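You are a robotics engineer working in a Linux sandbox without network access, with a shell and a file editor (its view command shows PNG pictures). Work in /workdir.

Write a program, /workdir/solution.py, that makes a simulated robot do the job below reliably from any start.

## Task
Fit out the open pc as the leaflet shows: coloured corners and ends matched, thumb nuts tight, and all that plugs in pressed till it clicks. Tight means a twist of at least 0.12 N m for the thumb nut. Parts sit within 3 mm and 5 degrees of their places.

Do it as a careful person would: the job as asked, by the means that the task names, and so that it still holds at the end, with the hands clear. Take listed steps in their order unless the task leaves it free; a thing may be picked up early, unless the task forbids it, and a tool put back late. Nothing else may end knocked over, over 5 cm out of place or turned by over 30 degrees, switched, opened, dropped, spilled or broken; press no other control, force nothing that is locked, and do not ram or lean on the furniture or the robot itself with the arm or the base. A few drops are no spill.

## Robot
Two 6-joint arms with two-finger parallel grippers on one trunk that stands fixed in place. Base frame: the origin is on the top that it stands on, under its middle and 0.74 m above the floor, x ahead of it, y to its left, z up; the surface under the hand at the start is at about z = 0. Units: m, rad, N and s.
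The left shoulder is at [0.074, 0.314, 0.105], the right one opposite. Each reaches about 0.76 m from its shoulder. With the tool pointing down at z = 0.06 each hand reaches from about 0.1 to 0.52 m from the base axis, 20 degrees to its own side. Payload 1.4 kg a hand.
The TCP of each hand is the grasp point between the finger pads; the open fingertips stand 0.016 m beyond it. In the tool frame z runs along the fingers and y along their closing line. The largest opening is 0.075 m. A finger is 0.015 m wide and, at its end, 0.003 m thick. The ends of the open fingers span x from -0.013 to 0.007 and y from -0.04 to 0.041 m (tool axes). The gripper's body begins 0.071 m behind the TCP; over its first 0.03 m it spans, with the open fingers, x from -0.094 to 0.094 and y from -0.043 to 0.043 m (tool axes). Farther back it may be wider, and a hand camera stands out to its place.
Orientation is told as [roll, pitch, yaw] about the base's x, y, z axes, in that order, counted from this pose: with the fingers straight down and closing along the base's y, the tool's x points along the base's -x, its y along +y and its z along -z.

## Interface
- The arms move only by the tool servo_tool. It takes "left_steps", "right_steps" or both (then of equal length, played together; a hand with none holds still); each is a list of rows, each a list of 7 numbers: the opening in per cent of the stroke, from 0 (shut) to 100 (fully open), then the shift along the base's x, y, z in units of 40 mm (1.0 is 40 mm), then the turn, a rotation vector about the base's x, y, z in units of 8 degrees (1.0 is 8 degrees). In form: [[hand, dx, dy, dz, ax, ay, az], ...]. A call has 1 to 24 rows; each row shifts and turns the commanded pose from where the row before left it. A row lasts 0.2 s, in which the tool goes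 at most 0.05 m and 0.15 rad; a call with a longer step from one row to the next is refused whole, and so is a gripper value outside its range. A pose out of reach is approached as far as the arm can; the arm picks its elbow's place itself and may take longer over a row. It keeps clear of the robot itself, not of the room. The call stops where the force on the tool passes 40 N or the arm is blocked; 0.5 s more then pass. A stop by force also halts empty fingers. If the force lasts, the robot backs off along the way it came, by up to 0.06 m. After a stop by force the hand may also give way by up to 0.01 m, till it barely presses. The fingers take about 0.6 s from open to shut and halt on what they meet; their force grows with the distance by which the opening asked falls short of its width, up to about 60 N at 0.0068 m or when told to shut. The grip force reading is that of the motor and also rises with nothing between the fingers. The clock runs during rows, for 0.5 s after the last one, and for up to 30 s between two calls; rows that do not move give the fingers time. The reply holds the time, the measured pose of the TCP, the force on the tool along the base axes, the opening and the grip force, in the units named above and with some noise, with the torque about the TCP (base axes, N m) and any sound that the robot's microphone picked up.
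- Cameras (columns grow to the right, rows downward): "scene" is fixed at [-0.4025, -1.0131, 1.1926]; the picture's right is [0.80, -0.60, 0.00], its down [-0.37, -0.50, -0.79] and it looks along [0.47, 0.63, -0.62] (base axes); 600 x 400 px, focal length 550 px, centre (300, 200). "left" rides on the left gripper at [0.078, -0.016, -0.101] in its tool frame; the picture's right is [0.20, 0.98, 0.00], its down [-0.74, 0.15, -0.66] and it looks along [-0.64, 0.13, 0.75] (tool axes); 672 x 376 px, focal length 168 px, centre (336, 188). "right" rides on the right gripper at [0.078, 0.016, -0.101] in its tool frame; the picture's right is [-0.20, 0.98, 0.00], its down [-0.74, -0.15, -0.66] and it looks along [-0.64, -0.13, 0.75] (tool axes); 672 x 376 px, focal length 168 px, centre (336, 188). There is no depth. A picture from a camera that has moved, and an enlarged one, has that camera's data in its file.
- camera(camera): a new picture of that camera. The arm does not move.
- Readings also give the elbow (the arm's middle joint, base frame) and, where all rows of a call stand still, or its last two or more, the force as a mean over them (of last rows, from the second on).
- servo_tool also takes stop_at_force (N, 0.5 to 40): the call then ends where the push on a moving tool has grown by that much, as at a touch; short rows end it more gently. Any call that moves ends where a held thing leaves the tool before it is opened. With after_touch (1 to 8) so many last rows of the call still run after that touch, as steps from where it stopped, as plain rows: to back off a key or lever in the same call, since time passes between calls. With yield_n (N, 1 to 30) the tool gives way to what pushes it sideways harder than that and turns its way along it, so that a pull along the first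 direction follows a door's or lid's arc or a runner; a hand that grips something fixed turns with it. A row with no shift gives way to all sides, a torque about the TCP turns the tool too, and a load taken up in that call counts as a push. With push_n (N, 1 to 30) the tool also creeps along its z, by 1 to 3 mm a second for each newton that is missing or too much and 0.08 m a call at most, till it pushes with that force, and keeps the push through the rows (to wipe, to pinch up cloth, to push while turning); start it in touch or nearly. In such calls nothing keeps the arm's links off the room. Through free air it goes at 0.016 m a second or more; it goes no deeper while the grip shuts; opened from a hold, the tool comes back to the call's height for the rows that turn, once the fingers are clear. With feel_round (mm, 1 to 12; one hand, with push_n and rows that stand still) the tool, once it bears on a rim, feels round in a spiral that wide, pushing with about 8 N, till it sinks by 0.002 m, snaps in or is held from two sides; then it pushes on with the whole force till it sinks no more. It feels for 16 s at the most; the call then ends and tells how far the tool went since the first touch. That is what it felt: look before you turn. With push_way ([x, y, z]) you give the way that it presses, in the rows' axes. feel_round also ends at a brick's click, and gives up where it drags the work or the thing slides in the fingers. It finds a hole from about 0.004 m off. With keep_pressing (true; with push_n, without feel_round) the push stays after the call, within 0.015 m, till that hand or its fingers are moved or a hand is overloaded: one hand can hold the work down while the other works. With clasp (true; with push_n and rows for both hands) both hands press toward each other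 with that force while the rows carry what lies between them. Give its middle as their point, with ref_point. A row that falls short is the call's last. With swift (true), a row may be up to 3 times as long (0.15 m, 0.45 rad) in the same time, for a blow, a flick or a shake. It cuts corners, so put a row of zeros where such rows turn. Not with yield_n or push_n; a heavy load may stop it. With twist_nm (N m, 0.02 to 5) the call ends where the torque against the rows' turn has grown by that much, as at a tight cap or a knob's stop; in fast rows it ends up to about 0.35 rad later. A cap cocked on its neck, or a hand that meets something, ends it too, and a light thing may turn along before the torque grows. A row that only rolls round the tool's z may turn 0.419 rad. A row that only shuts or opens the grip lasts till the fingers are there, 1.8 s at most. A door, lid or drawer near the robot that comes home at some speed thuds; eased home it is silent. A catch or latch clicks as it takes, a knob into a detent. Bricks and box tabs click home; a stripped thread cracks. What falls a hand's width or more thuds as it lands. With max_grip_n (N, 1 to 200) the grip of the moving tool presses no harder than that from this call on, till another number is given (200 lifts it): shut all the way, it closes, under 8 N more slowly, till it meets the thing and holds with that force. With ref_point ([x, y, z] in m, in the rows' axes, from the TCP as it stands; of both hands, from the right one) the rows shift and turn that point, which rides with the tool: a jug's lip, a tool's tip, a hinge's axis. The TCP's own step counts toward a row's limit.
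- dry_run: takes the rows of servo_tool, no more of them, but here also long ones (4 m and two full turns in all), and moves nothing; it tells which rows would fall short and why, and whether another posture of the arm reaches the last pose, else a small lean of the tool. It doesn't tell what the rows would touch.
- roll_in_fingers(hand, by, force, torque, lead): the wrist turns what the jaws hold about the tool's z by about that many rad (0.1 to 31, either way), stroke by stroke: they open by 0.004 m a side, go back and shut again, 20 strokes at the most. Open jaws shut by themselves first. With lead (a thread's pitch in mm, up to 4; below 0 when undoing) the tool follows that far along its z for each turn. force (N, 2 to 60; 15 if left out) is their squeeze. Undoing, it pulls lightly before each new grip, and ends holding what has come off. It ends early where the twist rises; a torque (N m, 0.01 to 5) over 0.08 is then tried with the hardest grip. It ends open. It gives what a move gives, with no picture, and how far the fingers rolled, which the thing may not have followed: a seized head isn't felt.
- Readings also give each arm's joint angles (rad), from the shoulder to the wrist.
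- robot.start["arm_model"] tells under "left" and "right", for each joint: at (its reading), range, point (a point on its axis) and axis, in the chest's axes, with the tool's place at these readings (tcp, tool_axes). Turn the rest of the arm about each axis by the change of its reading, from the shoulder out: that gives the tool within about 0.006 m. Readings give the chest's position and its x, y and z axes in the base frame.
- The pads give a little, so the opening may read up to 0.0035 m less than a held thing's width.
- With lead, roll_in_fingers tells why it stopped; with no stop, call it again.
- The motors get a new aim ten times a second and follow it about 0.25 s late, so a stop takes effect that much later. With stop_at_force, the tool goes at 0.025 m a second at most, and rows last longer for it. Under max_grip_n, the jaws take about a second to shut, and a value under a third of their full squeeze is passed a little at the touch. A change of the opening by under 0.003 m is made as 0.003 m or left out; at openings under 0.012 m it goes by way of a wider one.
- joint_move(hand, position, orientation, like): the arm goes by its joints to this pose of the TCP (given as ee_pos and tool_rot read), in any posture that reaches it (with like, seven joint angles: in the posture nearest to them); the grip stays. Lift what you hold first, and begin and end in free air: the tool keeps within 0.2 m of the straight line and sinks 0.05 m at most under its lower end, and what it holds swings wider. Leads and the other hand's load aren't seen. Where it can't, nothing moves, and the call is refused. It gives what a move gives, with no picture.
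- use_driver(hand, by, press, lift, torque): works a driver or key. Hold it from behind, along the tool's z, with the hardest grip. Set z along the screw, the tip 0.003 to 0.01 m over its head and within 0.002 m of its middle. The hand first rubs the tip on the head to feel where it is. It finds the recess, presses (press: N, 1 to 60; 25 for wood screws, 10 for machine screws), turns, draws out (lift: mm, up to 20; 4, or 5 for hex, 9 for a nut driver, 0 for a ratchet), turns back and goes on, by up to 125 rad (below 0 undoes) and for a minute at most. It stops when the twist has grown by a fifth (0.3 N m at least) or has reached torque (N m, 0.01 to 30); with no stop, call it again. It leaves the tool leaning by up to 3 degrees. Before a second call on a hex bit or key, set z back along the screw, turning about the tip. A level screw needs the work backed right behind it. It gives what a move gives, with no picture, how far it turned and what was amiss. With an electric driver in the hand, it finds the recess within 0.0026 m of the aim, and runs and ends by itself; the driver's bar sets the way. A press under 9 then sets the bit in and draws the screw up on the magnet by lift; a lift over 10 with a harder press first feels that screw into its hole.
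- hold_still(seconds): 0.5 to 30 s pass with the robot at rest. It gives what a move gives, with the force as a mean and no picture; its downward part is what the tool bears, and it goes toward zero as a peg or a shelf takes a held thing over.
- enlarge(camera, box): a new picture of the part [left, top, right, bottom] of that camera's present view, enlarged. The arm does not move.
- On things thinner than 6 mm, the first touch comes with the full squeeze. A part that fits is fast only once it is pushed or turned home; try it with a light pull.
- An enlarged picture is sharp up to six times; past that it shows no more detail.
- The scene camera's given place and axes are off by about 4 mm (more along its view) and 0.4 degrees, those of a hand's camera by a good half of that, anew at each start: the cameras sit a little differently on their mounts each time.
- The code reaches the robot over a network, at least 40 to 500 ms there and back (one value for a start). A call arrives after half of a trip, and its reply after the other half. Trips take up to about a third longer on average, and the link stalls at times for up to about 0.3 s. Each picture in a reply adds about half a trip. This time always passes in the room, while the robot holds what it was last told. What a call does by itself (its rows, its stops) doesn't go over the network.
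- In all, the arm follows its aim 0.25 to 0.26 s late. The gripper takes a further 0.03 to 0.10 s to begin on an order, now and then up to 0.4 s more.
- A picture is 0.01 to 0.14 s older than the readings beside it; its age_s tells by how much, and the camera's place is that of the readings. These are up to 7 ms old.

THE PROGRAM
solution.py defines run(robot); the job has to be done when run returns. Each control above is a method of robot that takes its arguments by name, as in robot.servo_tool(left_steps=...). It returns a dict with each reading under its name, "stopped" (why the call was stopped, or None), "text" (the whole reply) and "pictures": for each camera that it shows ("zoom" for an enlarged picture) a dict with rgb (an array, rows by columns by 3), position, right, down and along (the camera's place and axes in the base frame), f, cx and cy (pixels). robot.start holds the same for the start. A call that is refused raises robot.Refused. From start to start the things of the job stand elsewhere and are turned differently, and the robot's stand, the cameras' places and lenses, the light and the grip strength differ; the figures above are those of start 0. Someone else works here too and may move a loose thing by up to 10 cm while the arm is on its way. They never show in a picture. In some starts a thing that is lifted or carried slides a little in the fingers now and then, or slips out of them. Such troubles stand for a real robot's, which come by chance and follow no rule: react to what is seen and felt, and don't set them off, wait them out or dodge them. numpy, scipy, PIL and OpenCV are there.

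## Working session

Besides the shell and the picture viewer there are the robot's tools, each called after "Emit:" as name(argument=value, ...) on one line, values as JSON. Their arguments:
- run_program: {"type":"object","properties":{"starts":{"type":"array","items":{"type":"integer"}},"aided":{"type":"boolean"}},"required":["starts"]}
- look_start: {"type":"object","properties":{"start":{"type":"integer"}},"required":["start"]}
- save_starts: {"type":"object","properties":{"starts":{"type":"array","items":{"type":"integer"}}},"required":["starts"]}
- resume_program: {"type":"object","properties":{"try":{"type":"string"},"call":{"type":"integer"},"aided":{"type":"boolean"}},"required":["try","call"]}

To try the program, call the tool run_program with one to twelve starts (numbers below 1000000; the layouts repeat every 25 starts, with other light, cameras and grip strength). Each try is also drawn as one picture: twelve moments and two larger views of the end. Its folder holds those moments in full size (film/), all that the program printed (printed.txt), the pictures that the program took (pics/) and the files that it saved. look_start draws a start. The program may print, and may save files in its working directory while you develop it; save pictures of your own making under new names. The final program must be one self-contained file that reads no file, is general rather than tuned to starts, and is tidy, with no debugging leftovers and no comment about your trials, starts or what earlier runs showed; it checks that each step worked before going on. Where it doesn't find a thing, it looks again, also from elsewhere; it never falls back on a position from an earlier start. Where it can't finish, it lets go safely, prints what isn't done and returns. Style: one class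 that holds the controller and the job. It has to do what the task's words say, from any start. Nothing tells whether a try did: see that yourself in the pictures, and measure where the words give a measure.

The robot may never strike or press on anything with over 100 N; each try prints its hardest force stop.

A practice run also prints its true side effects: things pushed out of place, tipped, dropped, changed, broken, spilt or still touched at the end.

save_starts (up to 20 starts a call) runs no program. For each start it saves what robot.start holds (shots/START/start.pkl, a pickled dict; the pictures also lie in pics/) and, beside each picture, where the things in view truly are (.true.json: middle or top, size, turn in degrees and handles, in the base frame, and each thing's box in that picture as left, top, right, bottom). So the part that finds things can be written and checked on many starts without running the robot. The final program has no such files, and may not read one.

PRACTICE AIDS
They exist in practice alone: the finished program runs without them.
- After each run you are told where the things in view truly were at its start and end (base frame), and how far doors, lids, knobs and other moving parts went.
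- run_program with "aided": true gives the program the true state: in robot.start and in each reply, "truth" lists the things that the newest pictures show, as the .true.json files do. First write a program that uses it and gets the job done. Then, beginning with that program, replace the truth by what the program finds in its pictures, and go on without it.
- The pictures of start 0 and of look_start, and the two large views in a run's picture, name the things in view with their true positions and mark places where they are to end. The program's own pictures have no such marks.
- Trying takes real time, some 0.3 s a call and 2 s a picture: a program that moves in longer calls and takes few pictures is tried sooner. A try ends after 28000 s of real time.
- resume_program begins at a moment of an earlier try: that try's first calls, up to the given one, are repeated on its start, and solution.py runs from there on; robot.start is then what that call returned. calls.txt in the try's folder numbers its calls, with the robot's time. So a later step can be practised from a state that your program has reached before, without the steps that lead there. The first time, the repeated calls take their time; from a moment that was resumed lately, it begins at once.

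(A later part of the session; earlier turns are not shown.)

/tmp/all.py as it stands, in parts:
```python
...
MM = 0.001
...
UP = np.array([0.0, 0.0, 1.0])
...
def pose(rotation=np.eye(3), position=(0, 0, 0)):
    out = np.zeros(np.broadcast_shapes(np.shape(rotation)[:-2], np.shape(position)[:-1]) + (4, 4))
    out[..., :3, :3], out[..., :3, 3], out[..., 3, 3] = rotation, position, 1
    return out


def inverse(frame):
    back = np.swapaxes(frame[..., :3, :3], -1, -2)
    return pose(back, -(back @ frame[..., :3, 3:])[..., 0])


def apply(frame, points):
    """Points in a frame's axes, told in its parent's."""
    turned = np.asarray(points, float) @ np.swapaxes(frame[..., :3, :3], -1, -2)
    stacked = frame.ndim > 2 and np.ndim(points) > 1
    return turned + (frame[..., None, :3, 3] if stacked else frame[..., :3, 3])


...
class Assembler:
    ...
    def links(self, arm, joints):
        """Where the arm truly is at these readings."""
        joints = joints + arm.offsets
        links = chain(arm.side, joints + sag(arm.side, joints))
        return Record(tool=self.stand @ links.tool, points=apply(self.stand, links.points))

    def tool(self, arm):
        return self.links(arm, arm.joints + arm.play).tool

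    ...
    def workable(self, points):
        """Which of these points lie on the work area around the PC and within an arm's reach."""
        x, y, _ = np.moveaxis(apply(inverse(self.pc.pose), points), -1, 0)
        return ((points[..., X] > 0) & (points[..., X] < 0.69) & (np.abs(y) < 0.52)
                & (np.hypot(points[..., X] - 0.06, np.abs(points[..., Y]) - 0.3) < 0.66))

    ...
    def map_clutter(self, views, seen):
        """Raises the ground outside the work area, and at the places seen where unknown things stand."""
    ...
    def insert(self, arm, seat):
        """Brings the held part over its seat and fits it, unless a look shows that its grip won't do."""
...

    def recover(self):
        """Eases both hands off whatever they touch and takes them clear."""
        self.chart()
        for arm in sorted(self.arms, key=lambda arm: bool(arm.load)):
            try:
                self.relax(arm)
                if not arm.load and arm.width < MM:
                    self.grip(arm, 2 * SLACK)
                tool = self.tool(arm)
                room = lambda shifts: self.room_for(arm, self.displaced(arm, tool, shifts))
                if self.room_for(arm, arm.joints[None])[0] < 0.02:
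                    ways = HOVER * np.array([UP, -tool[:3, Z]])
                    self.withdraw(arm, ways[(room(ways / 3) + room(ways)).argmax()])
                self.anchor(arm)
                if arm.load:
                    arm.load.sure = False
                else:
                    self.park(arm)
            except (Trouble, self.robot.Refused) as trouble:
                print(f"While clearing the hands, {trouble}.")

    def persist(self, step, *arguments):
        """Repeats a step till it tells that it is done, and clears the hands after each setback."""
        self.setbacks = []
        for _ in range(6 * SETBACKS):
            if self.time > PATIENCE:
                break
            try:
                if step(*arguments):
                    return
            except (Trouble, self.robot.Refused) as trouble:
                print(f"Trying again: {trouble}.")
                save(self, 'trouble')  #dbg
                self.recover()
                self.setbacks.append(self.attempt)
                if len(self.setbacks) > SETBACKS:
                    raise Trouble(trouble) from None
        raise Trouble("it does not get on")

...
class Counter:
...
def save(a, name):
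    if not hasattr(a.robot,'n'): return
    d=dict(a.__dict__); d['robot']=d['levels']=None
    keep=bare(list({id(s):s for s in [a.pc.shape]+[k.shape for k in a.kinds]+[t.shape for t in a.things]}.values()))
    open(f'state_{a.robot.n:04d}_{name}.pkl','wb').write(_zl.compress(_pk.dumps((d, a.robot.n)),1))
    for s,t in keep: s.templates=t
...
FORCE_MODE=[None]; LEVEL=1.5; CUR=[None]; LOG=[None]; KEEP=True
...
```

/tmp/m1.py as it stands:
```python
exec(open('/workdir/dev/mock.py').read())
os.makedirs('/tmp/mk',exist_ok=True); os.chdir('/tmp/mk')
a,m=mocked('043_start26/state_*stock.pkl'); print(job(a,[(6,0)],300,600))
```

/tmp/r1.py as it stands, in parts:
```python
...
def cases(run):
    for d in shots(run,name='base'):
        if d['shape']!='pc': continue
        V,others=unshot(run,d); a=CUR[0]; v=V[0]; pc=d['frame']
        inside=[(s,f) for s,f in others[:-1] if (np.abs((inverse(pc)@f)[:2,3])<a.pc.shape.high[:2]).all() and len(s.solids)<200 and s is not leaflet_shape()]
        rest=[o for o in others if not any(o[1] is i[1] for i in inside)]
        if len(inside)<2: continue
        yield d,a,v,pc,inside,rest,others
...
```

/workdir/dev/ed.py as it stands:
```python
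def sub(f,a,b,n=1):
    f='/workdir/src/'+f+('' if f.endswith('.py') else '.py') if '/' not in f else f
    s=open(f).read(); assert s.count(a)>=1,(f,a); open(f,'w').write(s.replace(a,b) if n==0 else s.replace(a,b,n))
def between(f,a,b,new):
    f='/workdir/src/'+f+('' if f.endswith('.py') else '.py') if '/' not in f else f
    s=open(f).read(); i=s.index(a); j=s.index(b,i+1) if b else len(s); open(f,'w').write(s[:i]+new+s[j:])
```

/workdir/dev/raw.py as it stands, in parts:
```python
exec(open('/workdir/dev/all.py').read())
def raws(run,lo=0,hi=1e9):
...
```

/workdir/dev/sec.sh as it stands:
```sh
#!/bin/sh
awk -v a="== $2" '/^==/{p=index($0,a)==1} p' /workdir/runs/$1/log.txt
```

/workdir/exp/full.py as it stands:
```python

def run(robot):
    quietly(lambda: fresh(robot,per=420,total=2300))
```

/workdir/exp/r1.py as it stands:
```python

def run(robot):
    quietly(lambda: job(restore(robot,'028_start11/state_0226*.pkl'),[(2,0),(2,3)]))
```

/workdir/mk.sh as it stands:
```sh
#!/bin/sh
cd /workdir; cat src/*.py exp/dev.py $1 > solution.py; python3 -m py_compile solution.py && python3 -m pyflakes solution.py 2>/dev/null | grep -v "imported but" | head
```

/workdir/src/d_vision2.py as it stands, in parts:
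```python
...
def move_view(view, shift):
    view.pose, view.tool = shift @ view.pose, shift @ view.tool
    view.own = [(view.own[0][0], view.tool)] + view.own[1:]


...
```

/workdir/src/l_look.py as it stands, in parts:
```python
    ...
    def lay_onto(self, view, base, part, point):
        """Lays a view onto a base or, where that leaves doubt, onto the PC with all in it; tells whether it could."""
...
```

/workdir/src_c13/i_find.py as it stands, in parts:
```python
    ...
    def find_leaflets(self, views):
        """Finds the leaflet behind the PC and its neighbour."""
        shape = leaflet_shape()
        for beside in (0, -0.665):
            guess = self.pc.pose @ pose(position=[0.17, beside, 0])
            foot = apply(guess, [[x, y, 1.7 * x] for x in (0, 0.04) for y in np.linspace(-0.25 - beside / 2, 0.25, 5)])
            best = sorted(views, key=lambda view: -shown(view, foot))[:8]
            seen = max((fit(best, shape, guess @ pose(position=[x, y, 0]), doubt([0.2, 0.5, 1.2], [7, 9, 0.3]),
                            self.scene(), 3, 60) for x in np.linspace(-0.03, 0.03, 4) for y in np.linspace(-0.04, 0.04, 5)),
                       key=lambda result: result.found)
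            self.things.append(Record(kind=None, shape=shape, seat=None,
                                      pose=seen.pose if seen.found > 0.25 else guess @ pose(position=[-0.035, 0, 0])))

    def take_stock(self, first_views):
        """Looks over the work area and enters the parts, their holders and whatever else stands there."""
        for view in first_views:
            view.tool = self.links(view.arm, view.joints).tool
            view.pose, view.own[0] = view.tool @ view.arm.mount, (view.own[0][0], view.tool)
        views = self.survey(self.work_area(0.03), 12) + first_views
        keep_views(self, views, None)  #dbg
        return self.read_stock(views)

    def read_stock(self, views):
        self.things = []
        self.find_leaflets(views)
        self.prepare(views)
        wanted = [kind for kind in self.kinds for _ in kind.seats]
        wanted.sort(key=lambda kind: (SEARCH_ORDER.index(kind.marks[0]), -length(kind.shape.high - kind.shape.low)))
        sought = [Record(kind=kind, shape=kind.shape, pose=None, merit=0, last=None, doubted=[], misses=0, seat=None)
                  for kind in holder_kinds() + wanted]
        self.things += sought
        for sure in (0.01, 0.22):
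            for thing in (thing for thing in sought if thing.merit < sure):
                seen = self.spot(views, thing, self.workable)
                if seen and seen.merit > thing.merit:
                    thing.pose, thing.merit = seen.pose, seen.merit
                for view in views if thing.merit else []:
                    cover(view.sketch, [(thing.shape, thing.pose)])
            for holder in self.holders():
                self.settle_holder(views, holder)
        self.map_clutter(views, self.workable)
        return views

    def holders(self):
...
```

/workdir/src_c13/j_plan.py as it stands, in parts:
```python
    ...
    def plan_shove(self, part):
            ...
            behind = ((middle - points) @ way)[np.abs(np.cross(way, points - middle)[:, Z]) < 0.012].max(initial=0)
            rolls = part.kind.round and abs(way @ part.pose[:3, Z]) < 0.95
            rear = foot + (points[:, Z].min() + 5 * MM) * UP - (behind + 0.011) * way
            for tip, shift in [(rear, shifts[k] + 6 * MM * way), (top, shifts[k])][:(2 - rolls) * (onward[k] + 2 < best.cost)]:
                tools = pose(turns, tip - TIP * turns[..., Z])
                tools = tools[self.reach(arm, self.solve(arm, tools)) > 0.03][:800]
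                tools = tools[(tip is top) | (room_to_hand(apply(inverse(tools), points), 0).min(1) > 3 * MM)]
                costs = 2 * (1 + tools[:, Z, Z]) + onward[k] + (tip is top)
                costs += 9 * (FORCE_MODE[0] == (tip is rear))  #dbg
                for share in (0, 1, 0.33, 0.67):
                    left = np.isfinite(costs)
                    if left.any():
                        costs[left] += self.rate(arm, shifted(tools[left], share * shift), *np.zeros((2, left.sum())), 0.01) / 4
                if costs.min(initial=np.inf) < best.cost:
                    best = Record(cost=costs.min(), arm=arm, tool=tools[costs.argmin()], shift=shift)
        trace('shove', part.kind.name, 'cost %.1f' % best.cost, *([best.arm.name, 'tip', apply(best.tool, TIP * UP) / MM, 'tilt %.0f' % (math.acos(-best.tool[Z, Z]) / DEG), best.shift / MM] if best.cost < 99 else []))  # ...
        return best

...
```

```bash
cd /workdir; f() { echo "#### $1 $2"; sh dev/sec.sh 046_start$1 $2 | grep "touch\|seen\|pressed\|felt\|Trying\|plan\|STOP\|MOVED" | cut -c1-135; }; f 67 3.0; f 67 7.0; f 72 6.0; f 73 6.1; f 71 6.0; f 72 2.2
```

```text
#### 67 3.0
[908] plan red cooler fan holds [0, 23] ends [11.9  3.3] cost 3.9 right insert
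[926] plan red cooler fan holds [1] ends [11.9  3.3] cost 3.3 right insert
[951] touch [ 0.5  0.3 -0.  -0.2  0.6  6.7] F [0.9 0.5 4.2] 
[953]   seen [ 0.4  0.5 -0.1  0.6  0.4  7.4] height 7.8 F [0.9 0.5 4.2] rim
[955] felt F [-2.2 -1.7  8. ] {'stopped': None, 'time_s': 2236.1, "right joints allow a turn about the tool's z of": [3.142, -1.047], '
[957] PC MOVED [ 0.   0.  -0.1  5.5  0.8  0. ]
[958]   seen [-0.3  0.5 -0.   3.6 -7.3 15.9] height 16.3 F [-0.3 -0.6 -0.9] 
[970] touch [ 0.2 -0.1  0.1  0.2  0.6 10.1] F [2.2 2.5 4.9] 
[971] PC MOVED [ 0.   0.   0.5 -6.9 -1.3  0. ]
[972]   seen [ 0.1 -0.2  0.2  0.7  4.8 10. ] height 10.2 F [2.2 2.5 4.9] 
Trying again: the red cooler fan does not go home.
[982] plan red cooler fan holds [1] ends [11.9  3.4] cost 3.5 right insert
[986] plan red cooler fan holds [1] ends [12.   3.3] cost 3.8 right insert
[1012] touch [-0.2  0.2  0.   0.1 -0.3  0.3] F [3.3 2.  7.2] 
[1014]   seen [-0.3 -0.  -0.1  0.2  0.2  1. ] height 1.2 F [3.3 2.  7.2] in
[1017] pressed 22 F [ 1.1  0.5 19.7] click
#### 67 7.0
[1364] plan network card holds [12, 4] ends [1.9 0.3] cost 6.2 left hand_over
[1378] plan network card holds [1] ends [1.9 0.3] cost 5.3 left hand_over
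[1405] plan network card holds [1] ends [1.9 0.3] cost 0.3 right insert
[1417] plan network card holds [1] ends [1.9 0.3] cost 0.3 right insert
[1433] touch [ 0.3 -0.3 -0.1  0.9  1.2  1.3] F [2.5 3.2 5.6] 
[1435]   seen [ 0.3 -0.3 -0.1  0.7  1.1  1.8] height 2.1 F [2.5 3.2 5.6] in
[1444] STOPPED stopped in row 4 (right hand): the force on the tool passed its limit at 41 N (the readings are from after the stop); th
[1445] pressed 44 F [-1.  -1.5 -0.8] silent
[1459] touch [ 0.5 -0.2 -0.   0.4 -0.2  1.5] F [2.  1.8 4.1] 
[1461]   seen [ 0.4 -0.1 -0.1 -0.  -1.4  1.6] height 1.9 F [2.  1.8 4.1] in
[1469] pressed 41 F [-0.3 -0.9 35.8] silent
Trying again: the network card does not go home.
[1480] plan network card holds [1] ends [2.  1.1] cost 3.5 right insert
[1484] plan network card holds [1] ends [2.2 1. ] cost 3.4 right insert
[1508] touch [ 0.1 -0.  -0.1 -0.3  0.3  1. ] F [0.1 0.3 4.6] 
[1510]   seen [ 0.3 -0.1 -0.1 -1.   0.4  1.6] height 1.8 F [0.1 0.3 4.6] in
[1514] pressed 27 F [-1.5  2.  23.9] click
#### 72 6.0
[1030] plan memory module holds [24, 0] ends [ 1.1 13.1] cost 2.9 left insert
[1030] plan memory module holds [24, 0] ends [ 1.1 13.1] cost 10.7 left hand_over
[1044] plan memory module holds [1] ends [ 1.1 13.1] cost 1.1 left insert
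[1069] touch [-0.1 -0.3  0.  -0.6  0.   5.8] F [-0.6  0.4  4.5] 
[1071]   seen [ 0.1 -0.2 -0.  -1.   0.4  6.3] height 6.5 F [-0.6  0.4  4.5] rim
[1073] felt F [-3.   1.5  7.6] {'stopped': None, 'time_s': 2517.7, "left joints allow a turn about the tool's z of": [2.443, -1.745], '
[1076]   seen [-0.6  0.7  0.1 -0.9  0.4  3.5] height 4.3 F [ 4.9 -1.2  3.2] rim
[1093] touch [-0.3 -0.2 -0.1 -0.3 -0.3  2.9] F [ 2.  -0.8  5.3] 
[1095]   seen [-0.1 -0.   0.  -1.4 -0.   4.3] height 4.3 F [ 2.  -0.8  5.3] rim
[1097] felt F [1.5 0.8 8.6] {'stopped': None, 'time_s': 2570.6, "left joints allow a turn about the tool's z of": [2.443, -1.745], 'the
[1100]   seen [-0.4  1.1 -0.1 -1.7 -0.9  2.9] height 4.2 F [ 4.9 -1.4 -0.6] in
[1108] pressed 41 F [-3.5 -0.2 36.1] silent
[1128] touch [-0.1 -0.1  0.1 -0.9  1.6  6. ] F [ 1.9 -0.9  5.1] 
[1130]   seen [-0.2  0.1  0.2 -1.2  3.1  7.1] height 7.2 F [ 1.9 -0.9  5.1] rim
[1132] felt F [ 7.4 -1.2  9.5] {'stopped': None, 'time_s': 2643.8, "left joints allow a turn about the tool's z of": [2.443, -1.745], '
[1135]   seen [-1.2  0.8  0.  -1.3 -0.7  2.8] height 3.7 F [-1.7  0.9 -0.2] in
[1144] STOPPED stopped in row 4 (left hand): the force on the tool passed its limit at 40 N (the readings are from after the stop); the
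[1145] pressed 44 F [ 2.4 -1.1 -0.2] silent
Trying again: the memory module does not go home.
[1156] plan memory module holds [1] ends [ 2.1 13.3] cost 2.2 left insert
[1161] plan memory module holds [1] ends [ 1.8 13.4] cost 2.3 left insert
[1183] touch [-0.1 -0.3  0.1  0.1 -0.1  6.6] F [ 1.  -0.2  3.8] 
[1185]   seen [-0.1 -0.2  0.2  0.4  0.2  6.8] height 7.0 F [ 1.  -0.2  3.8] rim
[1187] felt F [ 2.4  0.  10. ] {'stopped': None, 'time_s': 2755.5, "left joints allow a turn about the tool's z of": [2.443, -1.745], '
[1190]   seen [-0.  -0.5  0.2  0.7  0.5  1.7] height 2.3 F [-2.7  1.3  0.5] in
[1191] pressed 8 F [0.3 2.3 7.6] click
#### 73 6.1
[1062] plan memory module holds [24, 0] ends [3.4 5.8] cost 3.8 left insert
[1079] plan memory module holds [1] ends [3.4 5.8] cost 3.4 left insert
[1107] touch [-0.1 -0.2  0.1  0.7 -0.4  3.3] F [-1.6  1.6  5.2] 
[1109]   seen [-0.3 -0.3  0.4  1.4  0.   4. ] height 4.4 F [-1.6  1.6  5.2] rim
[1111] felt F [-6.9  1.1  7.9] {'stopped': None, 'time_s': 2536.1, "left joints allow a turn about the tool's z of": [2.793, -1.396], '
[1114]   seen [-0.6 -0.6  0.4  0.8 -0.5  3.4] height 4.1 F [ 4.9 -2.5  2.2] in
[1122] STOPPED stopped in row 5 (left hand): the arm was blocked; the commanded pose is now the measured one
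[1123] pressed 41 F [ 2.5 -1.9  0.2] silent
[1147] touch [-0.1  0.   0.2  0.9 -0.8 10.8] F [ 0.3 -1.5 -0.1] 
[1149]   seen [-0.   0.4  0.3 -0.1  0.1 11.7] height 12.2 F [ 0.3 -1.5 -0.1] 
Trying again: the memory module does not go home.
[1159] plan memory module holds [1] ends [3.9 5.9] cost 6.3 left insert
[1164] plan memory module holds [1] ends [4.1 5.9] cost 6.4 left insert
[1188] touch [ 0.  -0.2  0.3  0.3 -0.4  6.5] F [ 1.9 -1.7  3.9] 
[1190]   seen [ 0.2 -0.1  0.4 -0.  -0.1  6.6] height 6.8 F [ 1.9 -1.7  3.9] rim
[1192] felt F [-3.8  2.8  9.4] {'stopped': None, 'time_s': 2690.5, "left joints allow a turn about the tool's z of": [2.793, -1.396], '
#### 71 6.0
[943] plan memory module holds [24, 10] ends [8.6 4.1] cost 9.1 left insert
[943] plan memory module holds [24, 10] ends [8.6 4.1] cost 9.4 left insert
[961] plan memory module holds [1] ends [8.6 4.1] cost 8.6 left insert
[980] touch [-0.1  0.   0.  -0.3 -0.2  6.2] F [-0.4 -1.4  4.6] 
[982]   seen [-0.  -0.   0.1 -0.3  0.2  6.6] height 6.6 F [-0.4 -1.4  4.6] rim
[984] felt F [ 0.  -1.5 11.7] {'stopped': None, 'time_s': 2243.8, "left joints allow a turn about the tool's z of": [1.047, -1.222], 't
[987]   seen [-0.  -0.3  0.3 -0.  -0.3  3. ] height 3.4 F [ 1.3 -0.6  0.6] in
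[994] STOPPED stopped in row 4 (left hand): the arm was blocked; the commanded pose is now the measured one
[995] pressed 38 F [ 2.3 -0.6  0. ] click
#### 72 2.2
[462] plan thumb nut holds [2, 2] ends [0.4 1.9] cost 4.9 left insert
[462] plan thumb nut holds [0, 6] ends [0.4 1.9] cost 7.0 right hand_over
[484] plan thumb nut holds [1] ends [0.4 1.9] cost 1.8 left insert
[497] plan thumb nut holds [1] ends [0.4 1.9] cost 7.5 left hand_over
[521] plan thumb nut holds [1] ends [0.4 1.9] cost 1.6 right insert
[528] plan thumb nut holds [1] ends [0.4 1.9] cost 11.3 right hand_over
[556] plan thumb nut holds [1] ends [0.4 1.9] cost 6.3 left hand_over
[579] plan thumb nut holds [1] ends [0.4 1.9] cost 1.9 right insert
[605] touch [-0.3  0.6  0.  -1.7 -1.1  8.3] F [2.5 3.  2.7] 
[607]   seen [ 0.7  0.8 -0.2 -1.9 -0.5 10.5] height 10.6 F [2.5 3.  2.7] rim
[632] touch [ 0.   0.5 -0.  -2.7 -0.4  8.8] F [0.8 0.1 5.4] 
[634]   seen [ 0.5  0.3 -0.2 -3.3 -0.2 10.4] height 10.5 F [0.8 0.1 5.4] 
[655] touch [-0.2  0.1  0.2 -0.1  0.9  4. ] F [-1.1 -3.2  4.1] 
[656] PC MOVED [ 0.   0.   0.5 -2.5  2.6  0. ]
[657]   seen [-0.  -0.5 -0.2 -0.1  1.7  4.3] height 4.3 F [-1.1 -3.2  4.1] in
[658] pressed 8 F [ 0.6 -2.9  7.5] silent
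[668] PC MOVED [ 0.   0.  -0.5  0.9 -3.8  0. ]
[708] STOPPED stopped in row 21 (left hand): the torque grew by the amount asked; the commanded pose is now the measured one
[713] STOPPED stopped in row 4 (left hand): the torque grew by the amount asked; the commanded pose is now the measured one
```

```bash
cd /workdir; cat > /tmp/e4.py <<'EOF'
import sys; sys.path.insert(0,'/workdir/dev')
from ed import *
sub('i_find','''        return self.read_stock(views)

    def read_stock(self, views):
''','')
sub('i_find','''        self.map_clutter(views, self.workable)
        return views
''','''        self.map_clutter(views, self.workable)
''')
sub('j_plan','''                costs += 9 * (FORCE_MODE[0] == (tip is rear))  #dbg
''','')
sub('i_find','''"""Finds the leaflet behind the PC and its neighbour."""''','''"""Finds the leaflet behind the PC and its neighbour; where one can't be made out, a wider berth is kept."""''')
EOF
python3 /tmp/e4.py
cat > final.sh <<'EOF'
#!/bin/sh
cd /workdir; cat src/*.py | grep -v '#dbg$' > ${1:-solution.py}; python3 -m py_compile ${1:-solution.py}; python3 -m pyflakes ${1:-solution.py}
EOF
chmod +x final.sh; ./final.sh /tmp/final.py; wc /tmp/final.py; python3 - <<'EOF'
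import ast,re,collections
s=open('/tmp/final.py').read(); t=ast.parse(s)
words=collections.Counter(re.findall(r'\w+',s))
for n in ast.walk(t):
    if isinstance(n,ast.FunctionDef) and words[n.name]<2: print('unused',n.name)
for n in t.body:
    if isinstance(n,ast.Assign):
        for x in ast.walk(n.targets[0]):
            if isinstance(x,ast.Name) and words[x.id]<2: print('unused const',x.id)
# unused locals and arguments
for f in ast.walk(t):
    if isinstance(f,ast.FunctionDef):
        loads={n.id for n in ast.walk(f) if isinstance(n,ast.Name) and isinstance(n.ctx,ast.Load)}
        st={n.id for n in ast.walk(f) if isinstance(n,ast.Name) and isinstance(n.ctx,ast.Store)}|{a.arg for a in f.args.args}
        u=st-loads-{'_','self'}
        if u: print(f.name,'unused',u)
kw=collections.Counter(k.arg for n in ast.walk(t) if isinstance(n,ast.Call) and getattr(n.func,'id','')=='Record' for k in n.keywords if k.arg)
at={n.attr for n in ast.walk(t) if isinstance(n,ast.Attribute) and isinstance(n.ctx,ast.Load)}
print('fields never read',[k for k in kw if k not in at])
print('long lines',collections.Counter(min(len(l)//10*10,150) for l in s.split('\n') if len(l)>120))
print('no docstring',[f.name for f in ast.walk(t) if isinstance(f,ast.FunctionDef) and not ast.get_docstring(f) and len(f.body)>3])
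EOF
grep -n "trace\|shot(\|save(\|audit\|keep_views" /tmp/final.py | cut -c1-140
```

```text
  2929  19578 161123 /tmp/final.py
unused __init__
workable unused {'x'}
fields never read []
long lines Counter({120: 56, 130: 12})
no docstring ['spin', 'large_sink_shape', 'cooler_fan_shape', 'graphics_shape', '__init__', 'travel', 'step_to', 'clear', 'misfit']
python3.13: No module named pyflakes
```

```bash
cd /workdir; timeout 500 python3 /tmp/m1.py 2>&1 | tail -8 | cut -c1-200; cat src/h_calib.py
```

```text
[65]    register right found 0.74 [0. 0. 0.] [-0.1  0.1 -0.2]
[66]    register left found 0.76 [ 0.   0.  -0.1] [-1.1 -0.7 -0.3]
[66] load memory module views 2 found 0.81 width 5.6 [ 0. -0. -0.  0.  0. -0.]
[71] touch [-0.  -0.  -0.   0.  -0.  -2.5] F [0 0 0] click
[76] anchored [-0.  0. -0.  0. -0. -0.] F [0 0 0]
[79] anchored [ 0.  0. -0.  0.  0.  0.] F [0 0 0]
audit pct 50 90 99 [0. 0. 0. 0. 0. 0.]
RESULT 6.0:74 calls 80 time 0 cpu 26

    # ------------------------------------------------------------ getting to know the robot and the room

    def wake(self):
        """Lifts both hands away from the table and learns how their cameras sit and see."""
        self.chart()
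        for arm in self.arms:
            ready = self.posture(arm, 0, 0.24, 0.24, 0.45)
            self.glide(arm, [arm.joints + [0, -0.3, 0.2, 0, 0, 0], ready])
            self.anchor(arm)
            self.note(self.robot.hold_still(seconds=1.0))
            whole = self.robot.camera(camera=arm.name)["pictures"][arm.name]
            arm.given_mount = arm.mount = inverse(chain(arm.side, arm.joints).tool) @ camera_pose(whole)

    def sweep(self, arm, headings):
        """Pictures of the table from a ring of high postures; they also tell its colour."""
        views = []
        for heading in headings:
            self.travel(arm, self.posture(arm, heading, 0.24, 0.24, 0.45), rest=1)
            views += self.panorama(arm)
        self.park(arm)
        arm.white = table_colour(views)
        return [Record(**{**vars(view), "white": arm.white}) for view in views]

    def panorama(self, arm):
        return [self.picture(arm, arm.lens.size * [column, 0.25], 2) for column in (0.28, 0.72)]

    def survey(self, places, stops, close=False):
        """Pictures that show these places from several sides; close ones show little else."""
        options = []
        for arm in self.arms:
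            joints = self.viewpoints(arm, self.random.choice(places, 3000), (0.22, 0.42))[:250]
            parked = Record(**{**vars(self.other(arm)), "joints": self.parking(self.other(arm))})
            options += [(arm, q) for q in joints[self.room(arm, joints, arm.opening, arm.load, parked) > 0.03]]
        if not options:
            return []
        eyes = np.array([self.links(arm, joints).tool @ arm.mount for arm, joints in options])
        lens = self.arms[0].lens
        local = apply(inverse(eyes), places)
        pixels = project(lens, local) / lens.size
        framed = (np.abs(pixels[..., 0] - 0.5) < 0.45) & (np.abs(pixels[..., 1] - 0.22) < 0.2)
        sight = eyes[:, None, :3, 3] - places
        worth = framed * np.minimum(1, 0.3 * unit(sight)[..., Z] / np.maximum(local[..., Z], 0.1))
        known = relief(self.scene(), 0 * self.ground)
        for share in (0.1, 0.2, 0.35, 0.5):
            worth *= room_over(known, places + share * sight) >= 0
        need, chosen = np.ones(len(places)), []
        for _ in range(stops):
            best = int(np.argmax(worth @ need))
            chosen.append(options[best])
            need *= 1 - 0.7 * worth[best]
            worth *= np.minimum(1, length(eyes[:, :3, 3] - eyes[best, :3, 3]) / 0.12)[:, None]
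        views = []
        for arm in self.arms:
            goals = [joints for owner, joints in chosen if owner is arm]
            if goals:
                self.park(self.other(arm))
                for _ in self.tour(arm, goals):
                    views += [self.look_at(arm, places, 0.03)] if close else self.panorama(arm)
        return views

    def tour(self, arm, goals):
        """Visits these joint angles, the nearest first, and pauses at each that can be reached."""
        while goals:
            if self.visit(arm, goals.pop(np.abs(np.array(goals) - arm.joints).max(1).argmin()), 2):
                yield

    def find_pc(self, views, former=None):
        """The PC's rough pose, found from its large green board and its former pose."""
        boards = []
        for view in views:
            tone = tones(view.rgb, view.white)
            green = cv2.morphologyEx(np.uint8((tone[..., 1] < -0.25) & (tone[..., 2] < -0.12)), cv2.MORPH_CLOSE,
                                     np.ones((7, 7)))
            rows, columns = np.nonzero(green[::4, ::4])
            boards.append(on_level(view, 4.0 * np.c_[columns, rows], 0.012))
        cells = np.int32((np.concatenate(boards)[:, :2] - MAP_LOW) / 0.01)
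        cells = cells[(cells >= 0).all(1) & (cells < MAP_SIZE // 5).all(1)]
        seen = np.zeros(MAP_SIZE // 5, np.float32)
        seen[cells[:, 0], cells[:, 1]] = 1
        crowd = cv2.GaussianBlur(cv2.blur(seen, (19, 19)), (0, 0), 2)
        middle = np.r_[MAP_LOW + (np.array(np.unravel_index(crowd.argmax(), crowd.shape)) + 0.5) * 0.01, 0]
        turns = spin(Z, np.array([0, 0.2, -0.2, 0.4, -0.4, 0.6, -0.6]))
        guesses = [] if former is None else [former, pose(former[:3, :3], middle - former[:3, :3] @ [0, 0.04, 0])]
        best = Record(found=0)
        for guess in guesses + list(pose(turns, middle - turns @ [0, 0.04, 0])):
            for view in sorted(views, key=lambda v: -shown(v, apply(guess, self.pc.shape.skin)))[:3]:
                best = max(best, fit([view], self.pc.shape, guess, doubt(3, 14), rounds=5), key=lambda r: r.found)
            if best.found > (0.3 if former is None else 0.22):
                return level(best.pose)
        raise Trouble("the PC was not found")

    def calibrate(self):
        """Looks at the PC from all round to learn how far the readings are off."""
        unknown = box("any", (-400, 500), (-1500, 1500), (0, 90)) + box("any", (125, 500), (-1500, 1500), (0, 300))
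        self.levels = relief([(body(unknown), self.pc.pose)], self.ground)
        sightings, tips = [], []
        for arm in self.arms:
            distance = length(self.pc.pose[:3, 3] - shoulder(arm.side))
            options = self.viewpoints(arm, np.tile(self.pc.pose[:3, 3], (4000, 1)), (0.18, max(0.3, distance - 0.1)))[:200]
            options = options[self.room(arm, options, arm.opening, None, self.other(arm)) > 0.03]
            chosen = [options[0]]
            while len(chosen) < 10:
                spread = length((options[:, None] - np.array(chosen)) * [2.5, 2, 1.5, 1.5, 1.5, 0.6]).min(1)
                chosen.append(options[spread.argmax()])
            for _ in self.tour(arm, chosen):
                view = self.look_at(arm, apply(self.pc.pose, 0.8 * self.pc.shape.skin))
                unsure = 1 if sum(seen.arm is arm for seen, *_ in sightings) < 3 else 0.15
                spread = about(inverse(view.pose) @ self.pc.pose, doubt(3, 14)) + doubt(1, 10)
                result = home_in([view], self.pc.shape, self.pc.pose, unsure * spread, [], self.random)
                if result.found > 0.32:
                    sightings.append((view, inverse(view.pose) @ result.pose, result.information))
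                if len(chosen) % 3 == 0:
                    tips.append(self.look_at(arm, apply(self.tool(arm), [[0, y, 0] for y in (-0.045, 0.045)]), 0.012))
                if len(sightings) > 1:
                    self.adjust(sightings, tips if not chosen else [])
            self.park(arm)
        self.adjust(sightings, tips)
        if min(sum(view.arm is arm for view, *_ in sightings) for arm in self.arms) < 5:
            raise Trouble("the PC could not be seen well enough")

    def adjust(self, sightings, tips):
        """Fits the stand's lean, the PC's place, the joints' offsets and the cameras' mounts to what was seen."""
        mounts = []
        for arm in self.arms:
            own = [Record(**{**vars(view), "pose": arm.given_mount, "own": []}) for view in tips if view.arm is arm]
            result = fit(own, fingers_shape(round(arm.width, 4)), np.eye(4), doubt(0.3, 2.5), rounds=5)
            if result.found > 0.2:
                mounts.append((arm, inverse(arm.given_mount) @ result.pose, root(result.information, doubt(0.3, 0.3))))
        weights = [root(information, doubt(0.05, 0.25)) for *_, information in sightings]
        start = self.pc.pose
        spreads = np.r_[0.015, 0.015, 0.004, 0.1, 0.05, 0.05, np.tile([0.04] * 6 + [0.004] * 3 + [0.0025] * 3, 2)]

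        def misfit(values):
            self.stand = pose(exp_rot([*values[:2], 0]), [0, 0, values[2]])
            self.pc.pose = start @ pose(spin(Z, values[3]), [*values[4:6], 0])
            out = [values / spreads]
            for arm, own in zip(self.arms, values[6:].reshape(2, 12)):
                arm.offsets, arm.mount = own[:6], nudged(arm.given_mount, own[6:])
                mine = [k for k, (view, *_) in enumerate(sightings) if view.arm is arm]
                if mine:
                    tools = self.links(arm, np.array([sightings[k][0].joints for k in mine])).tool
                    steps = gap(tools @ arm.mount @ np.array([sightings[k][1] for k in mine]), self.pc.pose)
                    out += [weights[k] @ step for k, step in zip(mine, steps)]
            return np.concatenate(out + [weight @ gap(arm.mount @ seen, np.eye(4)) for arm, seen, weight in mounts])

        misfit(least_squares(misfit, 0 * spreads, x_scale=spreads, loss="soft_l1", f_scale=3, max_nfev=30).x)
```

```bash
cd /workdir; cat > /tmp/e5.py <<'EOF'
import sys; sys.path.insert(0,'/workdir/dev')
from ed import *
sub('n_job','except (Trouble, self.robot.Refused) as trouble:','except self.mishaps as trouble:',0)
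sub('n_job','''    def recover(self):''','''    @property
    def mishaps(self):
        """What may go wrong in a step; a choice among no options at all shows as a ValueError or an IndexError."""
        return Trouble, self.robot.Refused, ValueError, IndexError

    def recover(self):''')
sub('n_job','''                save(self, 'trouble')  #dbg
''','''                save(self, 'trouble')  #dbg
                isinstance(trouble, (ValueError, IndexError)) and print('CRASH', _tb.format_exc()[-1200:])  #dbg
''')
sub('i_find','''        x, y, _ = np.moveaxis(apply(inverse(self.pc.pose), points), -1, 0)
        return ((points[..., X] > 0) & (points[..., X] < 0.69) & (np.abs(y) < 0.52)''','''        beside = np.abs(apply(inverse(self.pc.pose), points)[..., Y])
        return ((points[..., X] > 0) & (points[..., X] < 0.69) & (beside < 0.52)''')
EOF
python3 /tmp/e5.py; sed -i 's/; python3 -m pyflakes.*//' final.sh; ./final.sh /tmp/final.py; cat > /tmp/r2.py <<'EOF'
exec(open('/tmp/r1.py').read().split("if __name__")[0])
LEVEL=1.5; shot=lambda *a:None
for run,n in(('046_start67',283),('046_start66',256),('046_start64',454)):
  for d,a,v,pc,inside,rest,others in cases(run):
    if d['n']!=n: continue
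    move_view(v,a.links(v.arm,v.joints).tool@v.arm.mount@inverse(v.pose)); a.pc.pose=pc
    a.things=[Record(shape=s,pose=f,seat=0,kind=None) for s,f in inside]+[Record(shape=s,pose=f,seat=None,kind=None) for s,f in rest]
    before=v.pose; p=others[-1][1][:3,3]*[1,1,0]+.025*UP
    print(a.lay_onto(v,a.pc,a.things[-1],p),(apply(v.pose@inverse(before),p)-p)/MM); break
EOF
python3 /tmp/r2.py; timeout 500 python3 /tmp/m1.py 2>&1 | tail -1 | cut -c1-200
```

```text
[118]    register right found 0.33 [-0.   0.8  0.1] [ 1.8 14.2 -6. ]
[118]    register right found 0.59 [ 0.2 -0.3  0.2] [ 0.6  2.4 -1.6]
True [ 0.6  2.4 -1.6]
[119]    register left found 0.33 [-0.1  0.2  0.3] [-6.2  1.7  1.5]
[119]    register left found 0.36 [-0.3  0.2  0. ] [0.5 0.4 0.7]
True [0.5 0.4 0.7]
[118]    register left found 0.35 [ 0.1  0.3 -0.1] [-1.9  1.7 -0.2]
[118]    register left found 0.45 [-0.2  0.  -0.3] [-1.8  1.6 -0.4]
True [-1.9  1.7 -0.2]
RESULT 6.0:74 calls 80 time 0 cpu 27
```

```bash
cd /workdir; rm -rf src_c14; cp -r src src_c14; ./mk.sh exp/full.py
```

```text
(no output)
```

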